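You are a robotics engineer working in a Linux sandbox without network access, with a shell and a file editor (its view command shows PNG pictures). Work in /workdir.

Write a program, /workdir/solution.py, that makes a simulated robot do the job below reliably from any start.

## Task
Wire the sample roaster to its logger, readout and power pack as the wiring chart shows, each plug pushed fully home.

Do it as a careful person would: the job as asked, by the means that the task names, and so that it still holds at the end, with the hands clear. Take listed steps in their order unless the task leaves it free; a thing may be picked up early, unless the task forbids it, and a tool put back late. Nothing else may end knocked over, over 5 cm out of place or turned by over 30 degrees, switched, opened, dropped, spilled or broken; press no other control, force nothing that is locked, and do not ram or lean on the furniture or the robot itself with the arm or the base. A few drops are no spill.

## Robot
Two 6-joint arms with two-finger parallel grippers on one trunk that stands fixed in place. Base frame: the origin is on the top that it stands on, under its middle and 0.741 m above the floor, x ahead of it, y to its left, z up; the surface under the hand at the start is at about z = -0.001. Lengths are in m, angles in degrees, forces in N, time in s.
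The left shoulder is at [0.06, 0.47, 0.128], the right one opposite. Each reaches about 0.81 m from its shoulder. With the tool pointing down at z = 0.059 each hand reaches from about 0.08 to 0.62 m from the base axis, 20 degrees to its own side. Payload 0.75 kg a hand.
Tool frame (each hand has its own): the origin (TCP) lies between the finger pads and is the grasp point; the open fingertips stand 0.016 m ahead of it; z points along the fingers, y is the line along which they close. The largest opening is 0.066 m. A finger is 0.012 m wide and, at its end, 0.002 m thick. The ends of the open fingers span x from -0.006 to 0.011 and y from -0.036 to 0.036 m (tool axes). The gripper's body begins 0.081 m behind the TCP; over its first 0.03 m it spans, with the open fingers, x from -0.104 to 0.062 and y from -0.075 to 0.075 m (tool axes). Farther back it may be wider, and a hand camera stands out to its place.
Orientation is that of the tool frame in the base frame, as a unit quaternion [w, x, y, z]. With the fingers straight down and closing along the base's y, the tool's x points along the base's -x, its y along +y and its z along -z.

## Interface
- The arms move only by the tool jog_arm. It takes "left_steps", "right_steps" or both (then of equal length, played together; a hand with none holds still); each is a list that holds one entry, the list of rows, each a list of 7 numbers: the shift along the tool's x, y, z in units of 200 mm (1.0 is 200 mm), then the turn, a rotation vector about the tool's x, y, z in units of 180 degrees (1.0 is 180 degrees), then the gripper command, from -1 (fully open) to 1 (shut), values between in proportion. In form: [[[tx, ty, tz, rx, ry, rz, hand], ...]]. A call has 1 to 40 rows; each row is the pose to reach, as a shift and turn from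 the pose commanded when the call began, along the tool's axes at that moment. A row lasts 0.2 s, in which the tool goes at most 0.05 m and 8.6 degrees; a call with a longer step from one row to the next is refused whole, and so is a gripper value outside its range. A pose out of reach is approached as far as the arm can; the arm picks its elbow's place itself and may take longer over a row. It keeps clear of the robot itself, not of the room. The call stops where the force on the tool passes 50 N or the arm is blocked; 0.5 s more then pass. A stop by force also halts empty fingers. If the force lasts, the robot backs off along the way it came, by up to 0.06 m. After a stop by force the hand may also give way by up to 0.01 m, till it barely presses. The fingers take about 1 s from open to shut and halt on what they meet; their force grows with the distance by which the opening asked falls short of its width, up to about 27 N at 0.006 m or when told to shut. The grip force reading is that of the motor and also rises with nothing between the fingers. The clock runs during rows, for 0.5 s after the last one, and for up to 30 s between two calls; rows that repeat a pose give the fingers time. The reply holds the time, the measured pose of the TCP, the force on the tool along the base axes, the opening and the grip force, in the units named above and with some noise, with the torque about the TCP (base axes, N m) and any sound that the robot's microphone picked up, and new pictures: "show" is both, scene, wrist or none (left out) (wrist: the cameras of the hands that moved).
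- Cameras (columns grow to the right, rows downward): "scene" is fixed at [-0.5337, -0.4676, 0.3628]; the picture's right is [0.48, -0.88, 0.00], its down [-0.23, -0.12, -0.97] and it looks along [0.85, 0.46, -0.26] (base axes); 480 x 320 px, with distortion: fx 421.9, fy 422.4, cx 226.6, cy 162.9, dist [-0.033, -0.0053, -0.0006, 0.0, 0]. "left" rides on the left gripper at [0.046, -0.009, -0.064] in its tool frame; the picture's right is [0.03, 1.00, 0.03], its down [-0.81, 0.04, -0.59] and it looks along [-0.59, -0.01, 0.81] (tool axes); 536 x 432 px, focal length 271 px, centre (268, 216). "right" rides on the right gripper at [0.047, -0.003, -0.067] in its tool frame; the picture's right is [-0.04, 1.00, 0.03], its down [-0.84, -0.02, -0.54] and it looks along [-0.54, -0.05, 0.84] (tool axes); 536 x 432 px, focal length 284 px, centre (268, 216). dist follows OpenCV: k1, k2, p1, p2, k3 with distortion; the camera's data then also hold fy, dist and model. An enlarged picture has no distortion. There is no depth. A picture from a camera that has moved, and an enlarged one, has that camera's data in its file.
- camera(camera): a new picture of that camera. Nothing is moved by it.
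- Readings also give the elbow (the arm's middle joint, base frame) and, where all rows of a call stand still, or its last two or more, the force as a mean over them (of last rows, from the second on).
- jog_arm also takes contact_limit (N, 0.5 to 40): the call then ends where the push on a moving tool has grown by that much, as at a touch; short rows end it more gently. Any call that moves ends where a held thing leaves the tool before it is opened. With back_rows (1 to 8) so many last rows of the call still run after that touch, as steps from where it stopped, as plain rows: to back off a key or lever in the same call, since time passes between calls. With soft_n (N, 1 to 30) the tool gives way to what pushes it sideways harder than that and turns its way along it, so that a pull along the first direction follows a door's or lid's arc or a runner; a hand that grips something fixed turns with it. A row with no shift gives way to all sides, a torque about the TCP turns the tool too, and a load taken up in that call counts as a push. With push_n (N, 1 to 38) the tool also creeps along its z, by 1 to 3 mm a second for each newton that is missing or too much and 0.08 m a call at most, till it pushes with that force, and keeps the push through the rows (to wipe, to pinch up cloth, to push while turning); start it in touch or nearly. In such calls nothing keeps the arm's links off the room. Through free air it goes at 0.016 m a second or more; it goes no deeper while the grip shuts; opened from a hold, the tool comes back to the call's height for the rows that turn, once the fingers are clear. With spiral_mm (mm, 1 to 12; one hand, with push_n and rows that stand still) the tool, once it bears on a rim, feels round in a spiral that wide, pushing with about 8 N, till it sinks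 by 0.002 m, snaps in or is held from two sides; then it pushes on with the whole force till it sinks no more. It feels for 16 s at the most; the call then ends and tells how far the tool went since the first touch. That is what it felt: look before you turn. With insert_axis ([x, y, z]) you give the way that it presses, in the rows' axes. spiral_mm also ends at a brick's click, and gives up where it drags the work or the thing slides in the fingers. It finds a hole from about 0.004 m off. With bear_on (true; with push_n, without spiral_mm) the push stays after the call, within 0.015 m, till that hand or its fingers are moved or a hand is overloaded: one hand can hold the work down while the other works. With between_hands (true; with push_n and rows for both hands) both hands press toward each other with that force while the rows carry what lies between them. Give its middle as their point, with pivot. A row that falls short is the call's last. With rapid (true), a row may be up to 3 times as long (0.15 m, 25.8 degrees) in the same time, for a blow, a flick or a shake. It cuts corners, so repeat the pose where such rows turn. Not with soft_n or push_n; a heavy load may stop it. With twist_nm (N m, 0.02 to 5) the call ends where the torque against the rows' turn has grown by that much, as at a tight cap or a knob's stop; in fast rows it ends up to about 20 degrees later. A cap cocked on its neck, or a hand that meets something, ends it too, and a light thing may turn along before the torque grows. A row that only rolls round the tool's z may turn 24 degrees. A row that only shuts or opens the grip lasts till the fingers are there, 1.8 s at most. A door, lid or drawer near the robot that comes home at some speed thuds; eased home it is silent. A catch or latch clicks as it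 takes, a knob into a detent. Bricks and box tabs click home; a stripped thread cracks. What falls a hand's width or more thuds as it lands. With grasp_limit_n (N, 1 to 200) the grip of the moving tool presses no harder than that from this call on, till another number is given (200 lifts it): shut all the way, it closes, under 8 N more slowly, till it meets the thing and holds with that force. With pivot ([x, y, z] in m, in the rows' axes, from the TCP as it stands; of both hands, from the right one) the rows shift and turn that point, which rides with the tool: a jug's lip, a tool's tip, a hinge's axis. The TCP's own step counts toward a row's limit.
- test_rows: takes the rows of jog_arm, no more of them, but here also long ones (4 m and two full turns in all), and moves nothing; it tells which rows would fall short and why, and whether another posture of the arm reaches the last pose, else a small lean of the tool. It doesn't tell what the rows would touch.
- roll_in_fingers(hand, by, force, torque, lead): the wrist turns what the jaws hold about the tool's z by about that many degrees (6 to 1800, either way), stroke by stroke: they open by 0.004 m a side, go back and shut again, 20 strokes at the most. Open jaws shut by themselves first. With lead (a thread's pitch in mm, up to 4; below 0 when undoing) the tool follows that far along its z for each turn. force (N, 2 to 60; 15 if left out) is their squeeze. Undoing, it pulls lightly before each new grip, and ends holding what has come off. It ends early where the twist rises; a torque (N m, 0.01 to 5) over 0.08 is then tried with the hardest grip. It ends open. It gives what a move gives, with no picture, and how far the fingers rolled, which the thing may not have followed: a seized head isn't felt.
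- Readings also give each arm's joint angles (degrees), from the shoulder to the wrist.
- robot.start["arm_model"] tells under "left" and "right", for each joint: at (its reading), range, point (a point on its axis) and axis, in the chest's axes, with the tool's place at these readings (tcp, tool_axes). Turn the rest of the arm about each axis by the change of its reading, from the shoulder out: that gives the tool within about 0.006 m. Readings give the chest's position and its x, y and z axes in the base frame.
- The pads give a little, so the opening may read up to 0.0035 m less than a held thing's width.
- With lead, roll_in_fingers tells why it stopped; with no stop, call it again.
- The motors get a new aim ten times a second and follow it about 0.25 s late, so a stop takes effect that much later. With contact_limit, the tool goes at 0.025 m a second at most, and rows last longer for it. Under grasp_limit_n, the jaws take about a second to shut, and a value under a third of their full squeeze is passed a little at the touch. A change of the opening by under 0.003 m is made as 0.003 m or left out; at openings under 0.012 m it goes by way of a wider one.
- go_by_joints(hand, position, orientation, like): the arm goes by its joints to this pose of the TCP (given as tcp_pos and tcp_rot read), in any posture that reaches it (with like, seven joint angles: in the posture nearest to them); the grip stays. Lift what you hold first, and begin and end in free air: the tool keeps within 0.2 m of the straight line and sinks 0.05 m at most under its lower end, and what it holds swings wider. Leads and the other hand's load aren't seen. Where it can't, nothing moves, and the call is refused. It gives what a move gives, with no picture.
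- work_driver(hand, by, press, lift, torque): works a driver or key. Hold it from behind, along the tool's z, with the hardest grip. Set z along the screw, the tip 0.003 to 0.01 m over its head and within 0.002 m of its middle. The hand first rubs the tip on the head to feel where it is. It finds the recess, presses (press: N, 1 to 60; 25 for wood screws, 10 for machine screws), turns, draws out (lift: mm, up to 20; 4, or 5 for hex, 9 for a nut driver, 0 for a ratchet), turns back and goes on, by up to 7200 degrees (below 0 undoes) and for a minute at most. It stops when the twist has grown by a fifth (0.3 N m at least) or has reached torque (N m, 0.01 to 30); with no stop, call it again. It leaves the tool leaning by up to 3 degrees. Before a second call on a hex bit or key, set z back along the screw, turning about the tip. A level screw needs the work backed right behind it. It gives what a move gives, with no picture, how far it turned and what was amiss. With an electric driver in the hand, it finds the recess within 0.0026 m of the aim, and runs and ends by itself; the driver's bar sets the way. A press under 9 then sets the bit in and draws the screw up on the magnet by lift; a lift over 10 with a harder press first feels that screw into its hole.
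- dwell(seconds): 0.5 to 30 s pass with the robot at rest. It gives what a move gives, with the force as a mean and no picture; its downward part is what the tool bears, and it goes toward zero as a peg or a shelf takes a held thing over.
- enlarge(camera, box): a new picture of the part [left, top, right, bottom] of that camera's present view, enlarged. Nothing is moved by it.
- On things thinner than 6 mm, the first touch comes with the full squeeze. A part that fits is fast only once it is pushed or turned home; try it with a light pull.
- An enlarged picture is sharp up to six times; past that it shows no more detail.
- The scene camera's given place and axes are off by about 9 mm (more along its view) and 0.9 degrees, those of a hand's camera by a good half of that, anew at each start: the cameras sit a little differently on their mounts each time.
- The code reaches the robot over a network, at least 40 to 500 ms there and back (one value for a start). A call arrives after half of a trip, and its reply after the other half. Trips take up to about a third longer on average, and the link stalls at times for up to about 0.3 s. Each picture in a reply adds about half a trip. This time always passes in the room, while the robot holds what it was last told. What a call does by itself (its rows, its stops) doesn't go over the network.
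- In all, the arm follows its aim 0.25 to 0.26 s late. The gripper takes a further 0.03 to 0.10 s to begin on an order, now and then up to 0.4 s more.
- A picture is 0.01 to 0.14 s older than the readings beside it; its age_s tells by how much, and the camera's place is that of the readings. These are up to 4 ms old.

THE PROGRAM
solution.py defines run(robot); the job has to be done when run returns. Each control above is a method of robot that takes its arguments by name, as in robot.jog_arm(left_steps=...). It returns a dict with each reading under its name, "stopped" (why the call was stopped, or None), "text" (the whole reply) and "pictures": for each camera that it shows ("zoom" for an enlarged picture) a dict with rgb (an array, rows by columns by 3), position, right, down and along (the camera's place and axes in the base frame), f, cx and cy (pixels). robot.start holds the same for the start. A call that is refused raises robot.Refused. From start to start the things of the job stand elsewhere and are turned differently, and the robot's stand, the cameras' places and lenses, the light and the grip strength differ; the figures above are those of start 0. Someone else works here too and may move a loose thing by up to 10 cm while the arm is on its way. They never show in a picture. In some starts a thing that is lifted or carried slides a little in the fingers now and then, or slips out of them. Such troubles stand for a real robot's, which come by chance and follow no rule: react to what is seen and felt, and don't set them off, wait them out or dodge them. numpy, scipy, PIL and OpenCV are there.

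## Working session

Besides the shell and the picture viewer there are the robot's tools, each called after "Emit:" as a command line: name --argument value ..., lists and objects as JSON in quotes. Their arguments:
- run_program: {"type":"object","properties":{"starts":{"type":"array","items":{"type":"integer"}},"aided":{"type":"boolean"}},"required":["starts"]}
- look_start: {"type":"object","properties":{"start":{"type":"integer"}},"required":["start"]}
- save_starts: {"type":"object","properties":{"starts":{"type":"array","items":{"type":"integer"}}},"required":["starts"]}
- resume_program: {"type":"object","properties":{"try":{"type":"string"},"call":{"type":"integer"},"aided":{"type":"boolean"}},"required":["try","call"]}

Start 0 reads:
t: 0.0
left_tcp_pos: [0.3422, 0.0878, 0.2504]
left_tcp_rot: [-0.008, 0.003, 1.0, 0.01]
left_force: [-0.9, 0.7, -0.6]
left_ft_torque: [0.04, 0.01, 0.0]
left_grip_width: 0.066
left_finger_force: 0.1
left_joint angles: [53.5, 27.6, 0.0, 46.2, 0.1, 107.6, 53.1]
left_elbow: [0.1741, 0.3159, 0.366]
right_tcp_pos: [0.2889, -0.205, 0.3093]
right_tcp_rot: [-0.006, -0.003, 1.0, -0.006]
right_force: [0.5, -0.7, -0.3]
right_ft_torque: [-0.02, 0.02, -0.01]
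right_grip_width: 0.066
right_finger_force: 0.1
right_joint angles: [49.1, 1.1, 0.0, 73.1, 0.1, 106.9, 48.8]
right_elbow: [0.103, -0.4211, 0.427]
chest position: [0.0002, -0.0001, 0.128]
chest axes: [[1.0, -0.0002, 0.0], [0.0002, 1.0, 0.0], [0.0, 0.0, 1.0]]
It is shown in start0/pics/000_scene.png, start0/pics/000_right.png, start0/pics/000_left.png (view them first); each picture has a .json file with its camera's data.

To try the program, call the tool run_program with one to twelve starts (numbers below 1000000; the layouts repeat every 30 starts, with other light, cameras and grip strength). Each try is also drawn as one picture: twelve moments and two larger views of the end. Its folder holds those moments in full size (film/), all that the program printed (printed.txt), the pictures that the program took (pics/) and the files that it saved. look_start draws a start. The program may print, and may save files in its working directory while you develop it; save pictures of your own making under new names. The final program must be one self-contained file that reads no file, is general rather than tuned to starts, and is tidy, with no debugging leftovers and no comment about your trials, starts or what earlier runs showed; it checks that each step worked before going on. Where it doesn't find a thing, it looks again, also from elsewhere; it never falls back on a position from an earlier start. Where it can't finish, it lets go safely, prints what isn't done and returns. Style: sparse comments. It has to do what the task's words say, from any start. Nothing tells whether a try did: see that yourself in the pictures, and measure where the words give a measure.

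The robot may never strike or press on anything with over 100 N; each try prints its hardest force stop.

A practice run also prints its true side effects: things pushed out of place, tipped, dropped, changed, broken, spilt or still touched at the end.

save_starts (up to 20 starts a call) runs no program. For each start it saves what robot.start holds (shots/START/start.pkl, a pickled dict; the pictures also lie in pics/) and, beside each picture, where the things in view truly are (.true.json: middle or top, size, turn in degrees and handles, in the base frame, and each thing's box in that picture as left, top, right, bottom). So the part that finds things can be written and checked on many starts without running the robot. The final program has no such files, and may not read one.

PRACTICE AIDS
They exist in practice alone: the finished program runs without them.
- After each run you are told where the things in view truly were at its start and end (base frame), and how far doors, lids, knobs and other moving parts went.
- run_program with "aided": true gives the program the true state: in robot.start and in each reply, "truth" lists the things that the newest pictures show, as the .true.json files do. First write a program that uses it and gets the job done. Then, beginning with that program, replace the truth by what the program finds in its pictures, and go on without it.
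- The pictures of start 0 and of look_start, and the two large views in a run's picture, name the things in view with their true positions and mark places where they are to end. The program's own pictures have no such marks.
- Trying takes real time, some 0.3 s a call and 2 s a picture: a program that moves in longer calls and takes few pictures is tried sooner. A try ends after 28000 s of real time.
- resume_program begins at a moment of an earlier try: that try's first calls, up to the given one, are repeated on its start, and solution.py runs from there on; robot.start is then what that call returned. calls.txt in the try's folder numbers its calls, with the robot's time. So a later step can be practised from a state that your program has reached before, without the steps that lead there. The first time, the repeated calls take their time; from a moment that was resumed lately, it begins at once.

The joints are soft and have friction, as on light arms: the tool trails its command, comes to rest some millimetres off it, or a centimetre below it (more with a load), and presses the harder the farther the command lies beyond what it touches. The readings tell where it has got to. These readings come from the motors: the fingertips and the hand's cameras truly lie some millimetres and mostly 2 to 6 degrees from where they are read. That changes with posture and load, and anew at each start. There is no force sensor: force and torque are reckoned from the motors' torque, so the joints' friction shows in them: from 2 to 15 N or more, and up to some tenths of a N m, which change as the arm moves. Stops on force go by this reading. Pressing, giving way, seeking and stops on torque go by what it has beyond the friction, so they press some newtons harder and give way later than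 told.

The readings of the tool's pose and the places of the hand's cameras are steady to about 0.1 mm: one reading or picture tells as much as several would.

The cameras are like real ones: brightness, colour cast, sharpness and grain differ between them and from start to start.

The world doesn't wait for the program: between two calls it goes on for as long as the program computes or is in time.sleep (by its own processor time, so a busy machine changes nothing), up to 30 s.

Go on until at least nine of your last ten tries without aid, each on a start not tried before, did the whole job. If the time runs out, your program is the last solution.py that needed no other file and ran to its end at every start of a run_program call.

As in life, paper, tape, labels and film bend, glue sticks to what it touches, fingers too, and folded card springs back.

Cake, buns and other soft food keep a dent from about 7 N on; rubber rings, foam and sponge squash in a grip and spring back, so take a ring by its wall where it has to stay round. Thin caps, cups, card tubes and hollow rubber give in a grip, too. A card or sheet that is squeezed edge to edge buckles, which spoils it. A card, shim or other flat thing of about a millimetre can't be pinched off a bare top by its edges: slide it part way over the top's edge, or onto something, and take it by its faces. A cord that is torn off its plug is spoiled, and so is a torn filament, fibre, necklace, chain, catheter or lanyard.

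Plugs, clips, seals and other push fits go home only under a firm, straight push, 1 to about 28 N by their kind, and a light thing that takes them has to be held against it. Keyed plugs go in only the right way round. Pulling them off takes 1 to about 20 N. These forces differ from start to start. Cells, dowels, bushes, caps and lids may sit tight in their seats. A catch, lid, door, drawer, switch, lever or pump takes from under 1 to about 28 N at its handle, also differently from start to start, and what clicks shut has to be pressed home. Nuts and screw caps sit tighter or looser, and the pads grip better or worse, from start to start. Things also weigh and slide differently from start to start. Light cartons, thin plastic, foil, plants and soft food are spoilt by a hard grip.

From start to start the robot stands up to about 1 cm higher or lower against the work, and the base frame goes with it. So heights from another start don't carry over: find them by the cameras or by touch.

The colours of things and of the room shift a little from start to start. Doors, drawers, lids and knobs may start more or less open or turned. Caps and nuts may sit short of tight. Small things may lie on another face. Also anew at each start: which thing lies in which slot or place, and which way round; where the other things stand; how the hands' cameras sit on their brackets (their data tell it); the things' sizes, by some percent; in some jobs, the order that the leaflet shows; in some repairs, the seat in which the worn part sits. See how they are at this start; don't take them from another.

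```bash
cd /workdir; ls -laR . | head -50; cat start0/pics/*.json; nproc; free -g
```

```text
.:
total 16
drwxr-xr-x  4 agent agent 4096 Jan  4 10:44 .
drwxr-xr-x 22 root  root  4096 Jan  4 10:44 ..
drwxr-xr-x  2 agent agent 4096 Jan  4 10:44 pics
drwxr-xr-x  3 agent agent 4096 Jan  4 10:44 start0

./pics:
total 8
drwxr-xr-x 2 agent agent 4096 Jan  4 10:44 .
drwxr-xr-x 4 agent agent 4096 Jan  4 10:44 ..

./start0:
total 12
drwxr-xr-x 3 agent agent 4096 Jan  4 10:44 .
drwxr-xr-x 4 agent agent 4096 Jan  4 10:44 ..
drwxr-xr-x 2 agent agent 4096 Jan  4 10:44 pics

./start0/pics:
total 944
drwxr-xr-x 2 agent agent   4096 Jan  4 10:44 .
drwxr-xr-x 3 agent agent   4096 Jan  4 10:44 ..
-rw-r--r-- 1 agent agent    198 Jan  1  1970 000_left.json
-rw-r--r-- 1 agent agent 353704 Jan  1  1970 000_left.png
-rw-r--r-- 1 agent agent    200 Jan  1  1970 000_right.json
-rw-r--r-- 1 agent agent 335633 Jan  1  1970 000_right.png
-rw-r--r-- 1 agent agent    276 Jan  1  1970 000_scene.json
-rw-r--r-- 1 agent agent 252536 Jan  1  1970 000_scene.png
{"position": [0.2968, 0.0792, 0.3141], "right": [-0.0177, 0.9998, -0.0102], "down": [0.8165, 0.0203, 0.5769], "along": [0.577, 0.0019, -0.8167], "f": 270.7, "cx": 268.0, "cy": 216.0, "age_s": 0.038}{"position": [0.2436, -0.2074, 0.3768], "right": [0.0383, 0.9985, -0.0387], "down": [0.8475, -0.012, 0.5308], "along": [0.5295, -0.0532, -0.8466], "f": 284.4, "cx": 268.0, "cy": 216.0, "age_s": 0.017}{"position": [-0.5337, -0.4676, 0.3628], "right": [0.4788, -0.8779, 0.0], "down": [-0.2252, -0.1228, -0.9665], "along": [0.8485, 0.4628, -0.2565], "f": 421.9, "cx": 226.6, "cy": 162.9, "fy": 422.4, "dist": [-0.033, -0.0053, -0.0006, 0.0, 0], "model": "radial", "age_s": 0.024}2
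               total        used        free      shared  buff/cache   available
Mem:               3           0           3           0           0           3
Swap:              0           0           0
```

View /workdir/start0/pics/000_scene.png

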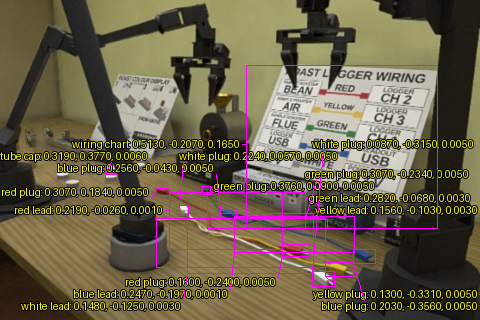

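View /workdir/start0/pics/000_left.png

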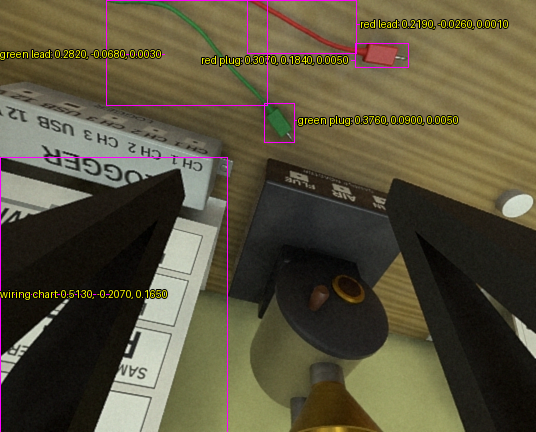

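View /workdir/start0/pics/000_right.png

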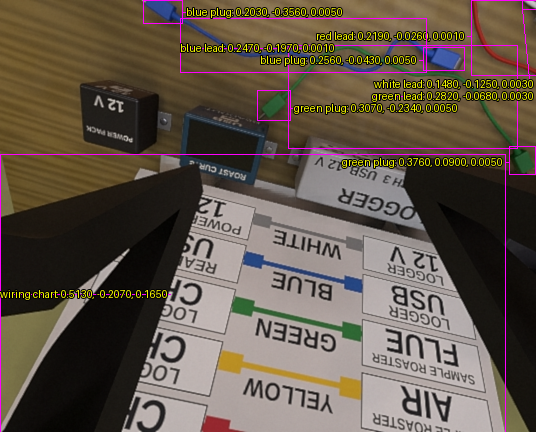

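Emit:
save_starts --starts '[0,1,2,3,4,5,6,7,8,9,10,11]'

```text
shots/0: start.pkl, pics/000_scene.true.json, pics/000_right.true.json, pics/000_left.true.json
shots/1: start.pkl, pics/000_scene.true.json, pics/000_right.true.json, pics/000_left.true.json
shots/2: start.pkl, pics/000_scene.true.json, pics/000_right.true.json, pics/000_left.true.json
shots/3: start.pkl, pics/000_scene.true.json, pics/000_right.true.json, pics/000_left.true.json
shots/4: start.pkl, pics/000_scene.true.json, pics/000_right.true.json, pics/000_left.true.json
shots/5: start.pkl, pics/000_scene.true.json, pics/000_right.true.json, pics/000_left.true.json
shots/6: start.pkl, pics/000_scene.true.json, pics/000_right.true.json, pics/000_left.true.json
shots/7: start.pkl, pics/000_scene.true.json, pics/000_right.true.json, pics/000_left.true.json
shots/8: start.pkl, pics/000_scene.true.json, pics/000_right.true.json, pics/000_left.true.json
shots/9: start.pkl, pics/000_scene.true.json, pics/000_right.true.json, pics/000_left.true.json
shots/10: start.pkl, pics/000_scene.true.json, pics/000_right.true.json, pics/000_left.true.json
shots/11: start.pkl, pics/000_scene.true.json, pics/000_right.true.json, pics/000_left.true.json
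```

Emit:
look_start --start 1

```text
t: 0.0
left_tcp_pos: [0.318, 0.153, 0.2294]
left_tcp_rot: [-0.007, 0.004, 1.0, 0.009]
left_force: [-0.1, -0.3, -0.2]
left_ft_torque: [0.02, 0.0, -0.02]
left_grip_width: 0.0659
left_finger_force: 0.0
left_joint angles: [50.8, 10.6, 0.0, 76.2, 0.0, 94.5, 50.4]
left_elbow: [0.1321, 0.382, 0.4121]
right_tcp_pos: [0.3194, -0.1483, 0.2536]
right_tcp_rot: [-0.007, -0.003, 1.0, -0.009]
right_force: [0.0, -0.6, 0.8]
right_ft_torque: [-0.01, 0.02, 0.0]
right_grip_width: 0.0659
right_finger_force: 0.0
right_joint angles: [51.1, 12.2, 0.0, 69.3, 0.1, 99.9, 50.7]
right_elbow: [0.136, -0.376, 0.4091]
chest position: [0.0001, 0.0001, 0.1281]
chest axes: [[1.0, -0.0005, 0.0], [0.0005, 1.0, 0.0], [0.0, 0.0, 1.0]]
pictures: runs/002_start1/pics/000_scene.png, runs/002_start1/pics/000_right.png, runs/002_start1/pics/000_left.png
```

```bash
cd /workdir; ls shots/0/pics; for f in shots/0/pics/*.true.json; do echo $f; cat $f; echo; done; python3 -c "
import pickle
d=pickle.load(open('shots/0/start.pkl','rb'))
for k,v in d.items():
    if k!='pictures': print(k,v)
for k,v in d['pictures'].items(): print(k,{a:b for a,b in v.items() if a!='rgb'})
"; python3 -V; pip list 2>/dev/null; fc-list | head
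```

```text
000_left.json
000_left.png
000_left.true.json
000_right.json
000_right.png
000_right.true.json
000_scene.json
000_scene.png
000_scene.true.json
shots/0/pics/000_left.true.json
{"time_s": 0.0, "things": [{"name": "red lead", "centre": [0.219, -0.026, 0.001], "corners": [[0.16, -0.216, 0.005], [0.16, -0.216, 0.005], [0.304, 0.16, 0.005], [0.304, 0.16, 0.005]], "top_z": 0.005, "box": [247, 0, 356, 53]}, {"name": "red plug", "centre": [0.307, 0.184, 0.005], "size": [0.016, 0.012, 0.051], "yaw": -6.0, "tilt": 90, "foot_top_z": [-0.001, 0.011], "box": [355, 43, 408, 67]}, {"name": "red plug", "centre": [0.16, -0.24, 0.005], "size": [0.016, 0.012, 0.051], "yaw": 179.0, "tilt": 90, "foot_top_z": [-0.001, 0.011]}, {"name": "yellow lead", "centre": [0.156, -0.103, 0.003], "corners": [[0.145, 0.094, 0.005], [0.133, -0.307, 0.005], [0.133, -0.307, 0.005], [0.145, 0.094, 0.005]], "top_z": 0.006}, {"name": "yellow plug", "centre": [0.13, -0.331, 0.005], "size": [0.016, 0.012, 0.051], "yaw": 172.0, "tilt": 90, "foot_top_z": [-0.001, 0.011]}, {"name": "green lead", "centre": [0.282, -0.068, 0.003], "corners": [[0.357, 0.075, 0.005], [0.251, -0.175, 0.005], [0.291, -0.216, 0.006], [0.357, 0.075, 0.005]], "top_z": 0.006, "box": [106, 0, 267, 105]}, {"name": "green plug", "centre": [0.376, 0.09, 0.005], "size": [0.016, 0.012, 0.051], "yaw": -50.0, "tilt": 90, "foot_top_z": [-0.001, 0.011], "box": [264, 103, 294, 142]}, {"name": "green plug", "centre": [0.307, -0.234, 0.005], "size": [0.016, 0.012, 0.051], "yaw": -140.0, "tilt": 88, "foot_top_z": [-0.002, 0.012]}, {"name": "blue lead", "centre": [0.247, -0.197, 0.001], "corners": [[0.25, -0.064, 0.006], [0.215, -0.338, 0.005], [0.215, -0.338, 0.005], [0.25, -0.064, 0.006]], "top_z": 0.006}, {"name": "blue plug", "centre": [0.256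, -0.043, 0.005], "size": [0.016, 0.012, 0.047], "yaw": -17.0, "tilt": 87, "foot_top_z": [-0.002, 0.013]}, {"name": "blue plug", "centre": [0.203, -0.356, 0.005], "size": [0.016, 0.012, 0.047], "yaw": 147.0, "tilt": 90, "foot_top_z": [-0.001, 0.011]}, {"name": "white lead", "centre": [0.148, -0.125, 0.003], "corners": [[0.098, -0.297, 0.005], [0.098, -0.297, 0.005], [0.211, 0.04, 0.005], [0.211, 0.04, 0.005]], "top_z": 0.006}, {"name": "white plug", "centre": [0.224, 0.057, 0.005], "size": [0.016, 0.012, 0.047], "yaw": -37.0, "tilt": 90, "foot_top_z": [-0.001, 0.011]}, {"name": "white plug", "centre": [0.087, -0.315, 0.005], "size": [0.016, 0.012, 0.047], "yaw": 149.0, "tilt": 90, "foot_top_z": [-0.001, 0.011]}, {"name": "wiring chart", "centre": [0.513, -0.207, 0.165], "size": [0.429, 0.187, 0.333], "yaw": -105.0, "tilt": 0, "foot_top_z": [-0.001, 0.331], "box": [0, 157, 227, 432]}, {"name": "tube cap", "centre": [0.319, 0.377, 0.006], "size": [0.033, 0.033, 0.015], "yaw": -96.0, "tilt": 0, "foot_top_z": [-0.001, 0.014]}]}
shots/0/pics/000_right.true.json
{"time_s": 0.0, "things": [{"name": "red lead", "centre": [0.219, -0.026, 0.001], "corners": [[0.16, -0.216, 0.005], [0.16, -0.216, 0.005], [0.304, 0.16, 0.005], [0.304, 0.16, 0.005]], "top_z": 0.005, "box": [471, 0, 536, 75]}, {"name": "red plug", "centre": [0.307, 0.184, 0.005], "size": [0.016, 0.012, 0.051], "yaw": -6.0, "tilt": 90, "foot_top_z": [-0.001, 0.011]}, {"name": "red plug", "centre": [0.16, -0.24, 0.005], "size": [0.016, 0.012, 0.051], "yaw": 179.0, "tilt": 90, "foot_top_z": [-0.001, 0.011]}, {"name": "yellow lead", "centre": [0.156, -0.103, 0.003], "corners": [[0.145, 0.094, 0.005], [0.133, -0.307, 0.005], [0.133, -0.307, 0.005], [0.145, 0.094, 0.005]], "top_z": 0.006}, {"name": "yellow plug", "centre":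 [0.13, -0.331, 0.005], "size": [0.016, 0.012, 0.051], "yaw": 172.0, "tilt": 90, "foot_top_z": [-0.001, 0.011]}, {"name": "green lead", "centre": [0.282, -0.068, 0.003], "corners": [[0.357, 0.075, 0.005], [0.251, -0.175, 0.005], [0.291, -0.216, 0.006], [0.357, 0.075, 0.005]], "top_z": 0.006, "box": [288, 45, 517, 148]}, {"name": "green plug", "centre": [0.376, 0.09, 0.005], "size": [0.016, 0.012, 0.051], "yaw": -50.0, "tilt": 90, "foot_top_z": [-0.001, 0.011], "box": [509, 146, 535, 174]}, {"name": "green plug", "centre": [0.307, -0.234, 0.005], "size": [0.016, 0.012, 0.051], "yaw": -140.0, "tilt": 88, "foot_top_z": [-0.002, 0.012], "box": [257, 90, 290, 120]}, {"name": "blue lead", "centre": [0.247, -0.197, 0.001], "corners": [[0.25, -0.064, 0.006], [0.215, -0.338, 0.005], [0.215, -0.338, 0.005], [0.25, -0.064, 0.006]], "top_z": 0.006, "box": [180, 18, 426, 72]}, {"name": "blue plug", "centre": [0.256, -0.043, 0.005], "size": [0.016, 0.012, 0.047], "yaw": -17.0, "tilt": 87, "foot_top_z": [-0.002, 0.013], "box": [423, 47, 464, 70]}, {"name": "blue plug", "centre": [0.203, -0.356, 0.005], "size": [0.016, 0.012, 0.047], "yaw": 147.0, "tilt": 90, "foot_top_z": [-0.001, 0.011], "box": [143, 0, 182, 23]}, {"name": "white lead", "centre": [0.148, -0.125, 0.003], "corners": [[0.098, -0.297, 0.005], [0.098, -0.297, 0.005], [0.211, 0.04, 0.005], [0.211, 0.04, 0.005]], "top_z": 0.006, "box": [522, 0, 536, 9]}, {"name": "white plug", "centre": [0.224, 0.057, 0.005], "size": [0.016, 0.012, 0.047], "yaw": -37.0, "tilt": 90, "foot_top_z": [-0.001, 0.011]}, {"name": "white plug", "centre": [0.087, -0.315, 0.005], "size": [0.016, 0.012, 0.047], "yaw": 149.0, "tilt": 90, "foot_top_z": [-0.001, 0.011]}, {"name": "wiring chart", "centre": [0.513, -0.207, 0.165], "size": [0.429, 0.187, 0.333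], "yaw": -105.0, "tilt": 0, "foot_top_z": [-0.001, 0.331], "box": [0, 154, 505, 432]}, {"name": "tube cap", "centre": [0.319, 0.377, 0.006], "size": [0.033, 0.033, 0.015], "yaw": -96.0, "tilt": 0, "foot_top_z": [-0.001, 0.014]}]}
shots/0/pics/000_scene.true.json
{"time_s": 0.0, "things": [{"name": "red lead", "centre": [0.219, -0.026, 0.001], "corners": [[0.16, -0.216, 0.005], [0.16, -0.216, 0.005], [0.304, 0.16, 0.005], [0.304, 0.16, 0.005]], "top_z": 0.005, "box": [169, 192, 282, 249]}, {"name": "red plug", "centre": [0.307, 0.184, 0.005], "size": [0.016, 0.012, 0.051], "yaw": -6.0, "tilt": 90, "foot_top_z": [-0.001, 0.011], "box": [155, 188, 169, 195]}, {"name": "red plug", "centre": [0.16, -0.24, 0.005], "size": [0.016, 0.012, 0.051], "yaw": 179.0, "tilt": 90, "foot_top_z": [-0.001, 0.011], "box": [282, 244, 309, 256]}, {"name": "yellow lead", "centre": [0.156, -0.103, 0.003], "corners": [[0.145, 0.094, 0.005], [0.133, -0.307, 0.005], [0.133, -0.307, 0.005], [0.145, 0.094, 0.005]], "top_z": 0.006, "box": [156, 218, 325, 267]}, {"name": "yellow plug", "centre": [0.13, -0.331, 0.005], "size": [0.016, 0.012, 0.051], "yaw": 172.0, "tilt": 90, "foot_top_z": [-0.001, 0.011], "box": [325, 262, 353, 276]}, {"name": "green lead", "centre": [0.282, -0.068, 0.003], "corners": [[0.357, 0.075, 0.005], [0.251, -0.175, 0.005], [0.291, -0.216, 0.006], [0.357, 0.075, 0.005]], "top_z": 0.006, "box": [207, 192, 305, 228]}, {"name": "green plug", "centre": [0.376, 0.09, 0.005], "size": [0.016, 0.012, 0.051], "yaw": -50.0, "tilt": 90, "foot_top_z": [-0.001, 0.011], "box": [202, 186, 210, 194]}, {"name": "green plug", "centre": [0.307, -0.234, 0.005], "size": [0.016, 0.012, 0.051], "yaw": -140.0, "tilt": 88, "foot_top_z": [-0.002, 0.012], "box": [305, 219, 327, 228]}, {"name": "blue lead",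 "centre": [0.247, -0.197, 0.001], "corners": [[0.25, -0.064, 0.006], [0.215, -0.338, 0.005], [0.215, -0.338, 0.005], [0.25, -0.064, 0.006]], "top_z": 0.006, "box": [234, 216, 354, 252]}, {"name": "blue plug", "centre": [0.256, -0.043, 0.005], "size": [0.016, 0.012, 0.047], "yaw": -17.0, "tilt": 87, "foot_top_z": [-0.002, 0.013], "box": [220, 209, 236, 218]}, {"name": "blue plug", "centre": [0.203, -0.356, 0.005], "size": [0.016, 0.012, 0.047], "yaw": 147.0, "tilt": 90, "foot_top_z": [-0.001, 0.011], "box": [353, 249, 375, 263]}, {"name": "white lead", "centre": [0.148, -0.125, 0.003], "corners": [[0.098, -0.297, 0.005], [0.098, -0.297, 0.005], [0.211, 0.04, 0.005], [0.211, 0.04, 0.005]], "top_z": 0.006, "box": [187, 213, 313, 273]}, {"name": "white plug", "centre": [0.224, 0.057, 0.005], "size": [0.016, 0.012, 0.047], "yaw": -37.0, "tilt": 90, "foot_top_z": [-0.001, 0.011], "box": [179, 205, 188, 215]}, {"name": "white plug", "centre": [0.087, -0.315, 0.005], "size": [0.016, 0.012, 0.047], "yaw": 149.0, "tilt": 90, "foot_top_z": [-0.001, 0.011], "box": [312, 271, 334, 286]}, {"name": "wiring chart", "centre": [0.513, -0.207, 0.165], "size": [0.429, 0.187, 0.333], "yaw": -105.0, "tilt": 0, "foot_top_z": [-0.001, 0.331], "box": [246, 65, 437, 228]}, {"name": "tube cap", "centre": [0.319, 0.377, 0.006], "size": [0.033, 0.033, 0.015], "yaw": -96.0, "tilt": 0, "foot_top_z": [-0.001, 0.014], "box": [105, 174, 117, 183]}]}
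stopped None
text t: 0.0
left_tcp_pos: [0.3422, 0.0878, 0.2504]
left_tcp_rot: [-0.008, 0.003, 1.0, 0.01]
left_force: [-0.9, 0.7, -0.6]
left_ft_torque: [0.04, 0.01, 0.0]
left_grip_width: 0.066
left_finger_force: 0.1
left_joint angles: [53.5, 27.6, 0.0, 46.2, 0.1, 107.6, 53.1]
left_elbow: [0.1741, 0.3159, 0.366]
right_tcp_pos: [0.2889, -0.205, 0.3093]
right_tcp_rot: [-0.006, -0.003, 1.0, -0.006]
right_force: [0.5, -0.7, -0.3]
right_ft_torque: [-0.02, 0.02, -0.01]
right_grip_width: 0.066
right_finger_force: 0.1
right_joint angles: [49.1, 1.1, 0.0, 73.1, 0.1, 106.9, 48.8]
right_elbow: [0.103, -0.4211, 0.427]
chest position: [0.0002, -0.0001, 0.128]
chest axes: [[1.0, -0.0002, 0.0], [0.0002, 1.0, 0.0], [0.0, 0.0, 1.0]]
t 0.0
left_tcp_pos [0.3422, 0.0878, 0.2504]
left_tcp_rot [-0.008, 0.003, 1.0, 0.01]
left_force [-0.9, 0.7, -0.6]
left_ft_torque [0.04, 0.01, 0.0]
left_grip_width 0.066
left_finger_force 0.1
left_joint angles [53.5, 27.6, 0.0, 46.2, 0.1, 107.6, 53.1]
left_elbow [0.1741, 0.3159, 0.366]
right_tcp_pos [0.2889, -0.205, 0.3093]
right_tcp_rot [-0.006, -0.003, 1.0, -0.006]
right_force [0.5, -0.7, -0.3]
right_ft_torque [-0.02, 0.02, -0.01]
right_grip_width 0.066
right_finger_force 0.1
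right_joint angles [49.1, 1.1, 0.0, 73.1, 0.1, 106.9, 48.8]
right_elbow [0.103, -0.4211, 0.427]
chest position [0.0002, -0.0001, 0.128]
chest axes [[1.0, -0.0002, 0.0], [0.0002, 1.0, 0.0], [0.0, 0.0, 1.0]]
arm_model {'left': {'at': [53.54, 27.56, 0.0, 46.25, 0.09, 107.61, 53.14], 'range': [[-175.0, 175.0], [-104.0, 70.0], [0.0, 0.0], [2.0, 178.0], [-175.0, 175.0], [-105.0, 126.0], [-175.0, 175.0]], 'point': [[0.06, 0.47, -0.048], [0.06, 0.47, 0.0], [0.06, 0.47, 0.0], [0.1739, 0.3159, 0.2384], [0.288, 0.1614, 0.2942], [0.3451, 0.0842, 0.3221], [0.3434, 0.0862, 0.2174]], 'axis': [[0.0, 0.0, -1.0], [0.8042, 0.5943, 0.0], [0.0, 0.0, 0.0], [0.8042, 0.5943, 0.0], [-0.5708, 0.7723, -0.2788], [0.8045, 0.594, -0.0014], [0.0159, -0.0191, 0.9997]], 'slides': [False, False, False, False, False, False, False], 'tcp': [0.342, 0.088, 0.1224], 'tool_axes': [[-0.9999, 0.0065, 0.0152], [0.0068, 0.9998, 0.019], [-0.0151, 0.0191, -0.9997]]}, 'right': {'at': [49.12, 1.07, 0.0, 73.06, 0.1, 106.9, 48.8], 'range': [[-175.0, 175.0], [-104.0, 70.0], [0.0, 0.0], [2.0, 178.0], [-175.0, 175.0], [-105.0, 126.0], [-175.0, 175.0]], 'point': [[0.06, -0.47, -0.048], [0.06, -0.47, 0.0], [0.06, -0.47, 0.0], [0.1026, -0.4208, 0.2989], [0.2285, -0.2753, 0.3536], [0.2915, -0.2026, 0.3809], [0.2901, -0.2039, 0.2762]], 'axis': [[0.0, 0.0, 1.0], [-0.7561, 0.6545, 0.0], [0.0, 0.0, 0.0], [-0.7561, 0.6545, 0.0], [0.6295, 0.7272, 0.2736], [-0.7564, 0.6541, 0.0018], [-0.013, -0.0123, -0.9998]], 'slides': [False, False, False, False, False, False, False], 'tcp': [0.289, -0.2051, 0.1812], 'tool_axes': [[-0.9999, -0.0051, 0.0123], [-0.0053, 0.9999, -0.0123], [-0.0122, -0.0123, -0.9999]]}}
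scene {'position': array([-0.5337, -0.4676,  0.3628]), 'right': array([ 0.4788, -0.8779,  0.    ]), 'down': array([-0.2252, -0.1228, -0.9665]), 'along': array([ 0.8485,  0.4628, -0.2565]), 'f': 421.9, 'cx': 226.6, 'cy': 162.9, 'fy': 422.4, 'dist': array([-0.033 , -0.0053, -0.0006,  0.    ,  0.    ]), 'model': 'radial', 'age_s': 0.024}
right {'position': array([ 0.2436, -0.2074,  0.3768]), 'right': array([ 0.0383,  0.9985, -0.0387]), 'down': array([ 0.8475, -0.012 ,  0.5308]), 'along': array([ 0.5295, -0.0532, -0.8466]), 'f': 284.4, 'cx': 268.0, 'cy': 216.0, 'age_s': 0.017}
left {'position': array([0.2968, 0.0792, 0.3141]), 'right': array([-0.0177,  0.9998, -0.0102]), 'down': array([0.8165, 0.0203, 0.5769]), 'along': array([ 0.577 ,  0.0019, -0.8167]), 'f': 270.7, 'cx': 268.0, 'cy': 216.0, 'age_s': 0.038}
Python 3.13.15bash: fc-list: command not found
```

```bash
cd /workdir; mkdir -p tmp; python3 -c "
from PIL import Image
W=Image.new('RGB',(480*3,320*4))
for i in range(12):
    W.paste(Image.open(f'shots/{i}/pics/000_scene.png'),((i%3)*480,(i//3)*320))
W.save('tmp/scenes.png')
"
```

```text
(no output)
```

View /workdir/tmp/scenes.png

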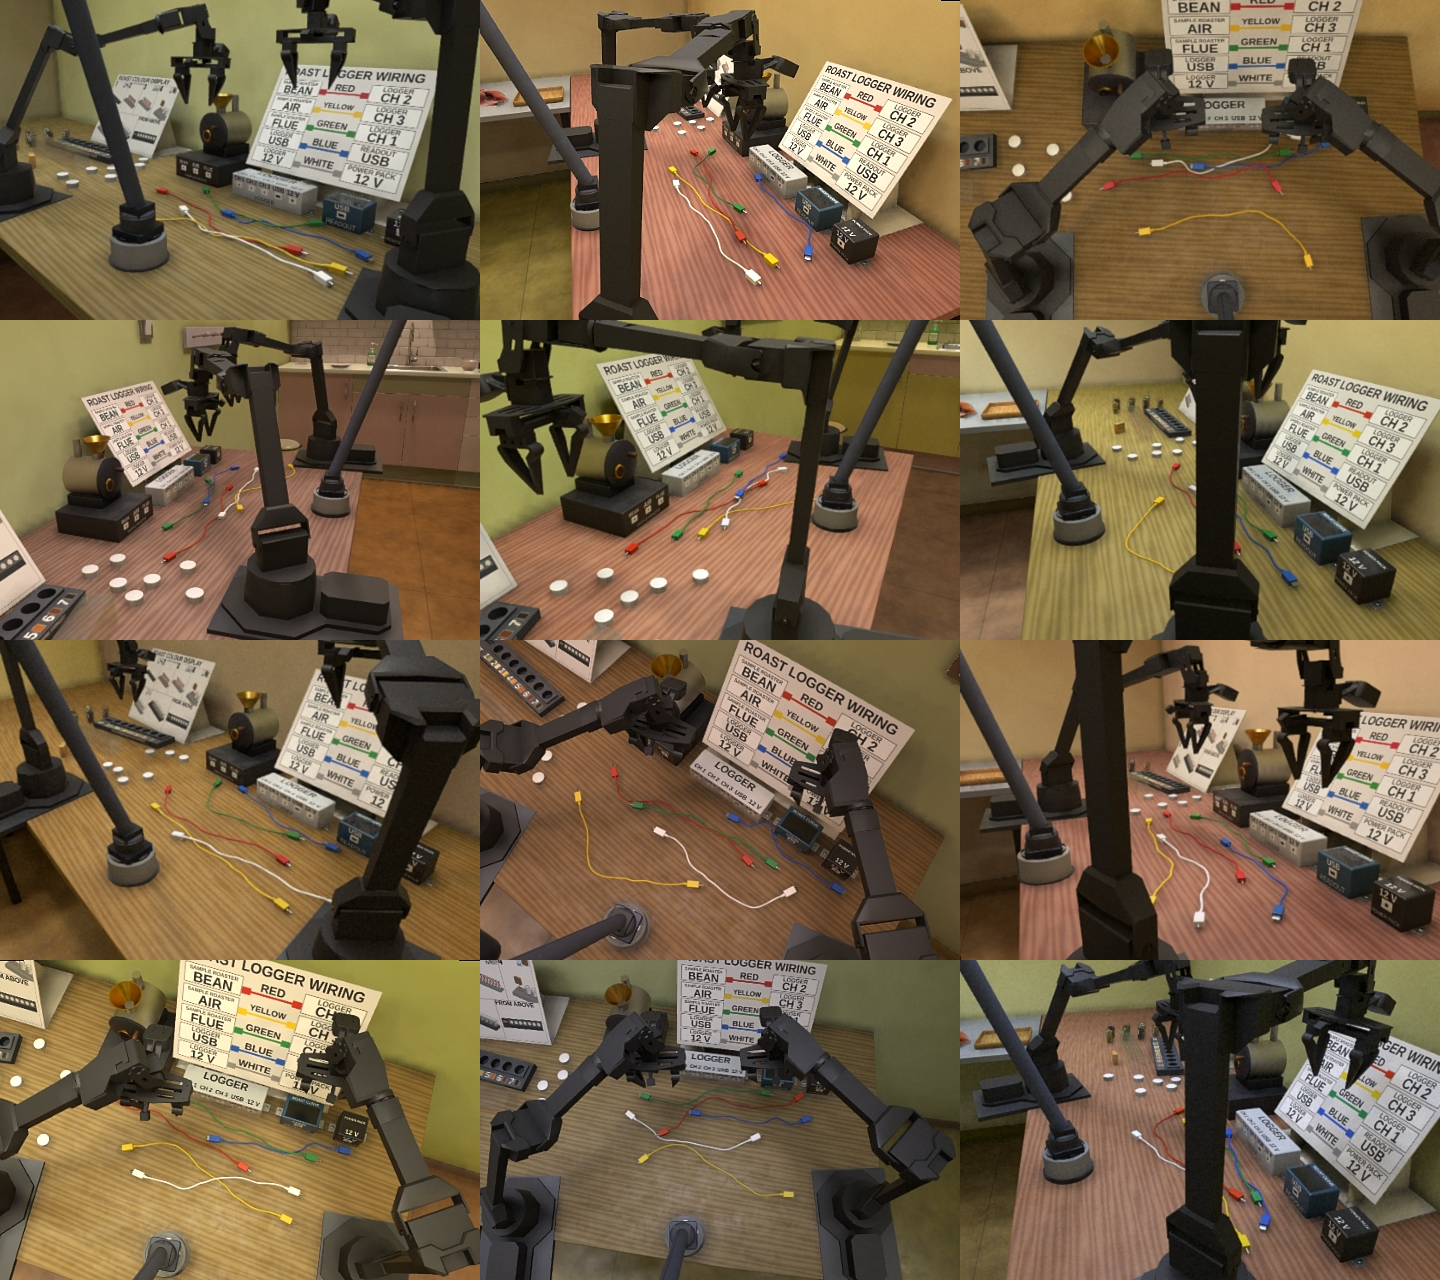

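Emit:
save_starts --starts '[12,13,14,15,16,17,18,19,20,21,22,23,24,25,26,27,28,29,30,31]'

```text
shots/12: start.pkl, pics/000_scene.true.json, pics/000_right.true.json, pics/000_left.true.json
shots/13: start.pkl, pics/000_scene.true.json, pics/000_right.true.json, pics/000_left.true.json
shots/14: start.pkl, pics/000_scene.true.json, pics/000_right.true.json, pics/000_left.true.json
shots/15: start.pkl, pics/000_scene.true.json, pics/000_right.true.json, pics/000_left.true.json
shots/16: start.pkl, pics/000_scene.true.json, pics/000_right.true.json, pics/000_left.true.json
shots/17: start.pkl, pics/000_scene.true.json, pics/000_right.true.json, pics/000_left.true.json
shots/18: start.pkl, pics/000_scene.true.json, pics/000_right.true.json, pics/000_left.true.json
shots/19: start.pkl, pics/000_scene.true.json, pics/000_right.true.json, pics/000_left.true.json
shots/20: start.pkl, pics/000_scene.true.json, pics/000_right.true.json, pics/000_left.true.json
shots/21: start.pkl, pics/000_scene.true.json, pics/000_right.true.json, pics/000_left.true.json
shots/22: start.pkl, pics/000_scene.true.json, pics/000_right.true.json, pics/000_left.true.json
shots/23: start.pkl, pics/000_scene.true.json, pics/000_right.true.json, pics/000_left.true.json
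shots/24: start.pkl, pics/000_scene.true.json, pics/000_right.true.json, pics/000_left.true.json
shots/25: start.pkl, pics/000_scene.true.json, pics/000_right.true.json, pics/000_left.true.json
shots/26: start.pkl, pics/000_scene.true.json, pics/000_right.true.json, pics/000_left.true.json
shots/27: start.pkl, pics/000_scene.true.json, pics/000_right.true.json, pics/000_left.true.json
shots/28: start.pkl, pics/000_scene.true.json, pics/000_right.true.json, pics/000_left.true.json
shots/29: start.pkl, pics/000_scene.true.json, pics/000_right.true.json, pics/000_left.true.json
shots/30: start.pkl, pics/000_scene.true.json, pics/000_right.true.json, pics/000_left.true.json
shots/31: start.pkl, pics/000_scene.true.json, pics/000_right.true.json, pics/000_left.true.json
```

Emit:
save_starts --starts '[60,90,1234,50001]'

```text
shots/60: start.pkl, pics/000_scene.true.json, pics/000_right.true.json, pics/000_left.true.json
shots/90: start.pkl, pics/000_scene.true.json, pics/000_right.true.json, pics/000_left.true.json
shots/1234: start.pkl, pics/000_scene.true.json, pics/000_right.true.json, pics/000_left.true.json
shots/50001: start.pkl, pics/000_scene.true.json, pics/000_right.true.json, pics/000_left.true.json
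```

```bash
cd /workdir; python3 -c "
from PIL import Image
L=list(range(12,32))+[60,90,1234,50001]
for k in range(2):
    W=Image.new('RGB',(480*3,320*4))
    for i,s in enumerate(L[k*12:k*12+12]):
        W.paste(Image.open(f'shots/{s}/pics/000_scene.png'),((i%3)*480,(i//3)*320))
    W.save(f'tmp/scenes{k}.png')
"; python3 -c "
import numpy, scipy, cv2, PIL; print(numpy.__version__, scipy.__version__, cv2.__version__, PIL.__version__)
import importlib
for m in ['matplotlib','torch','sklearn','skimage','mujoco','numba']:
    print(m, importlib.util.find_spec(m) is not None)
"; which gcc g++ cc
```

```text
2.3.5 1.16.1 4.12.0 12.3.0
matplotlib False
torch False
sklearn False
skimage False
mujoco True
numba Falsewhich: no gcc in (/usr/local/sbin:/usr/local/bin:/usr/sbin:/usr/bin:/sbin:/bin)
which: no g++ in (/usr/local/sbin:/usr/local/bin:/usr/sbin:/usr/bin:/sbin:/bin)
which: no cc in (/usr/local/sbin:/usr/local/bin:/usr/sbin:/usr/bin:/sbin:/bin)
```

View /workdir/tmp/scenes0.png

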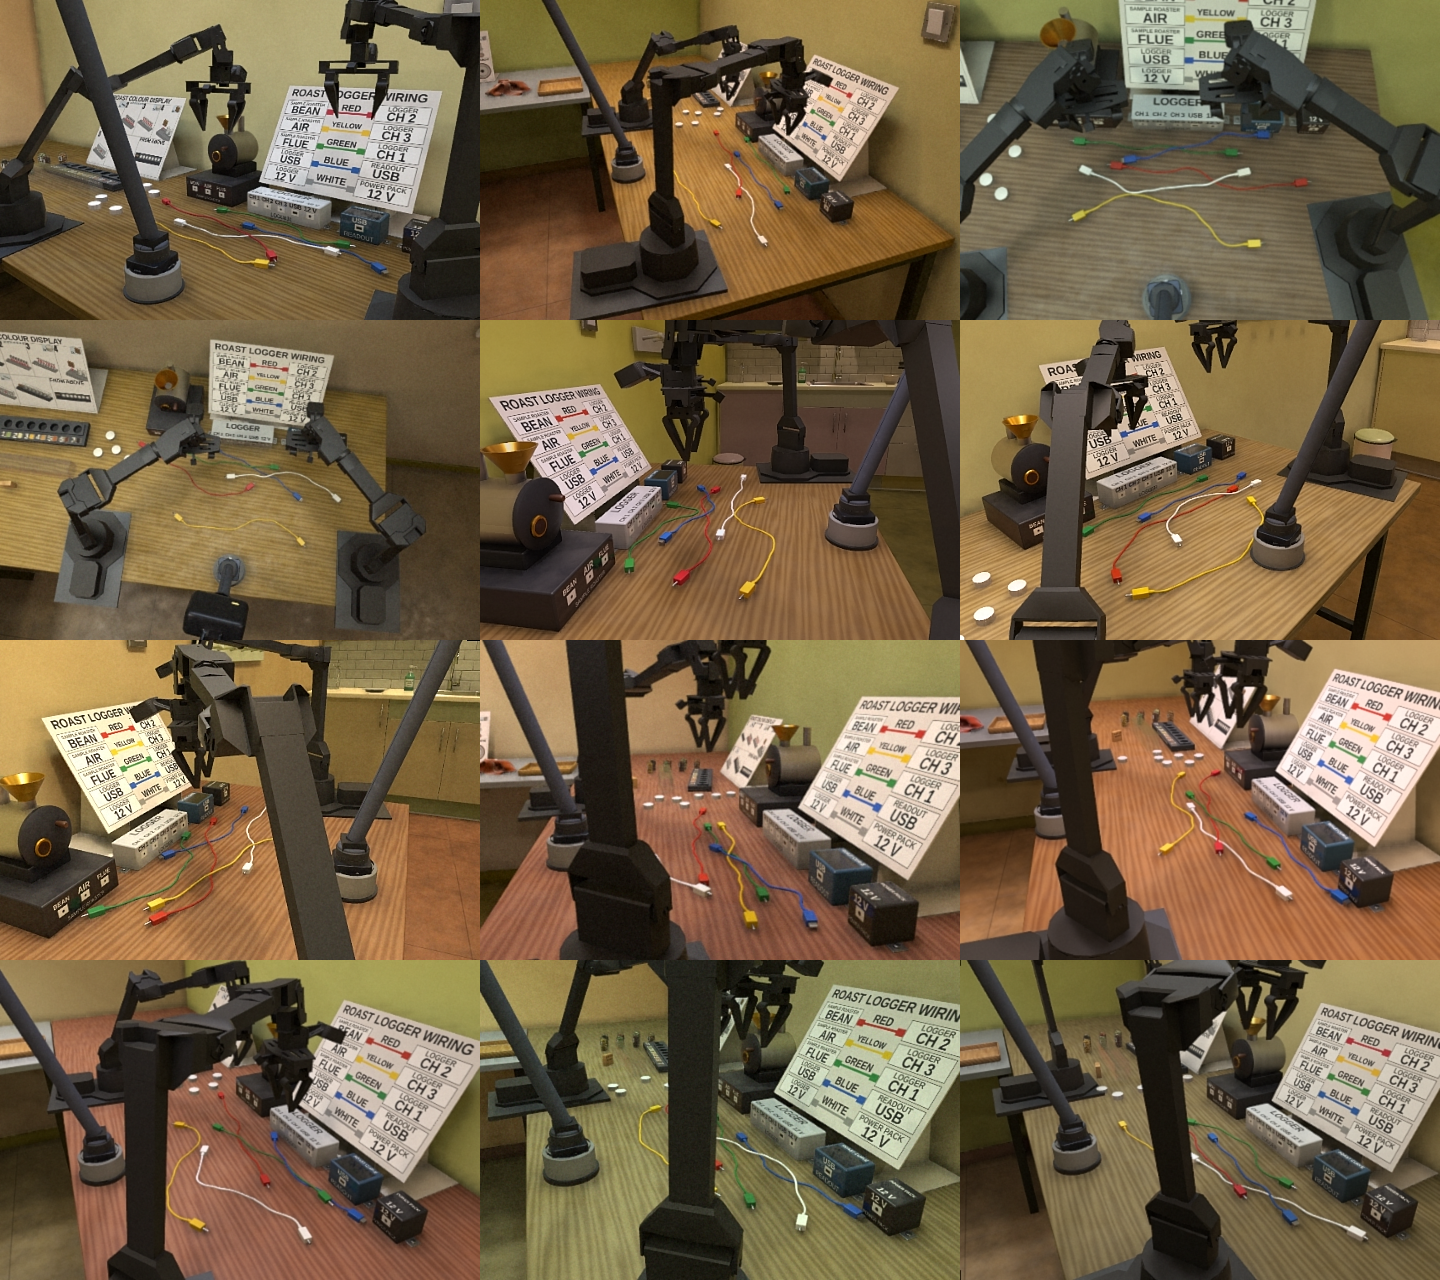

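View /workdir/tmp/scenes1.png

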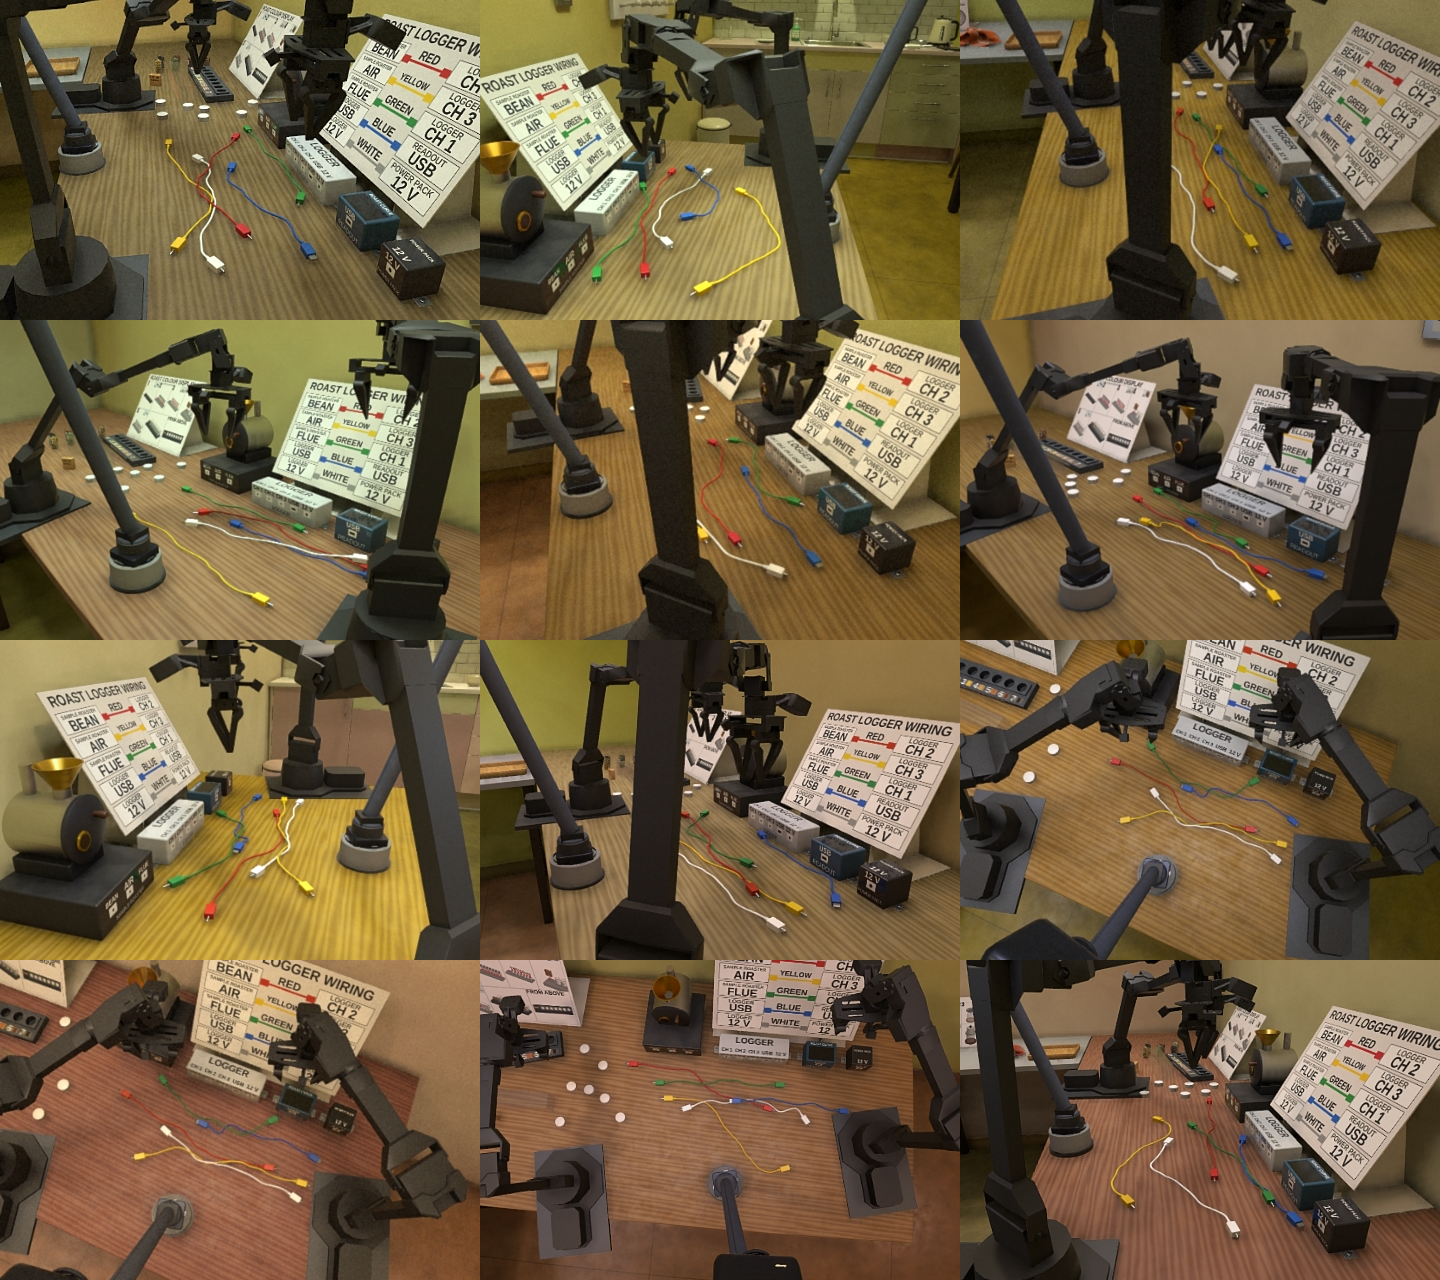

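```bash
cd /workdir; cat > solution.py <<'EOF'
import numpy as np, pickle, os, sys
from scipy.spatial.transform import Rotation as Ro

def qR(q): return Ro.from_quat([q[1],q[2],q[3],q[0]]).as_matrix()
def tool_R(yaw, tilt):
    R0=np.diag([-1.,1,-1])
    return (Ro.from_euler('z',yaw,degrees=True)*Ro.from_euler('y',-tilt,degrees=True)).as_matrix()@R0

class Arm:
    def __init__(s, robot, n):
        s.r=robot; s.n=n
        s.p=np.array(robot.start[n+'_tcp_pos']); s.R=qR(robot.start[n+'_tcp_rot']); s.g=-1
    def go(s,p,R,g=None,**kw):
        if g is not None: s.g=g
        d=s.R.T@(np.array(p)-s.p); w=Ro.from_matrix(s.R.T@R).as_rotvec(degrees=True)
        n=int(max(1,np.ceil(np.linalg.norm(d)/0.03),np.ceil(np.linalg.norm(w)/7)))
        rows=[[*(d*k/n/0.2),*(w*k/n/180),s.g] for k in range(1,n+1)]
        rows+=[rows[-1]]*2
        o=s.r.jog_arm(**{s.n+'_steps':[[[float(x) for x in r] for r in rows]]},**kw)
        s.p=np.array(p,float); s.R=R
        print(s.n,'cmd',np.round(p,4),'err',np.round(np.array(o[s.n+'_tcp_pos'])-s.p,4),np.round(Ro.from_matrix(qR(o[s.n+'_tcp_rot'])@R.T).as_rotvec(degrees=True),2),o['stopped'])
        return o
def run(robot):
    print(os.getcwd(), os.listdir('.'), [x for x in dir(robot) if not x.startswith('_')])
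    L=Arm(robot,'left'); R=Arm(robot,'right')
    o=L.go([0.33,0.12,0.08],tool_R(-15,25),show='wrist'); print(o['text']); print({k:v for k,v in o.items() if k not in('pictures','text')})
    o=robot.enlarge(camera='left',box=[150,100,400,300]); print(o['text']); print({k:v if k!='rgb' else v.shape for k,v in o['pictures']['zoom'].items()})
    L.go([0.25,0.25,0.2],tool_R(-15,0),show='wrist')
    R.go([0.28,-0.08,0.08],tool_R(-15,25),show='wrist')
    o=robot.enlarge(camera='right',box=[100,100,440,370])
    R.go([0.24,-0.26,0.08],tool_R(-15,25),show='both')
    o=robot.enlarge(camera='right',box=[100,100,440,370])
    R.go([0.256,-0.043,0.04],tool_R(73,0),show='wrist')
    o=robot.enlarge(camera='right',box=[150,100,400,300])
    R.go([0.224,0.057,0.04],tool_R(53,0),show='wrist')
    o=robot.enlarge(camera='right',box=[150,100,400,300])
    R.go([0.16,-0.24,0.04],tool_R(0,0),show='wrist')
    o=robot.enlarge(camera='right',box=[150,100,400,300])
    R.go([0.16,-0.24,0.1],tool_R(0,0),g=1,show='both')
    o=robot.camera(camera='right'); print(o['text'], o.keys())
    o=robot.enlarge(camera='scene',box=[200,100,400,260])
    o=robot.test_rows(right_steps=[[[0,0,-3,0,0,0,1]]]); print(o)
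EOF
```

```text
(no output)
```

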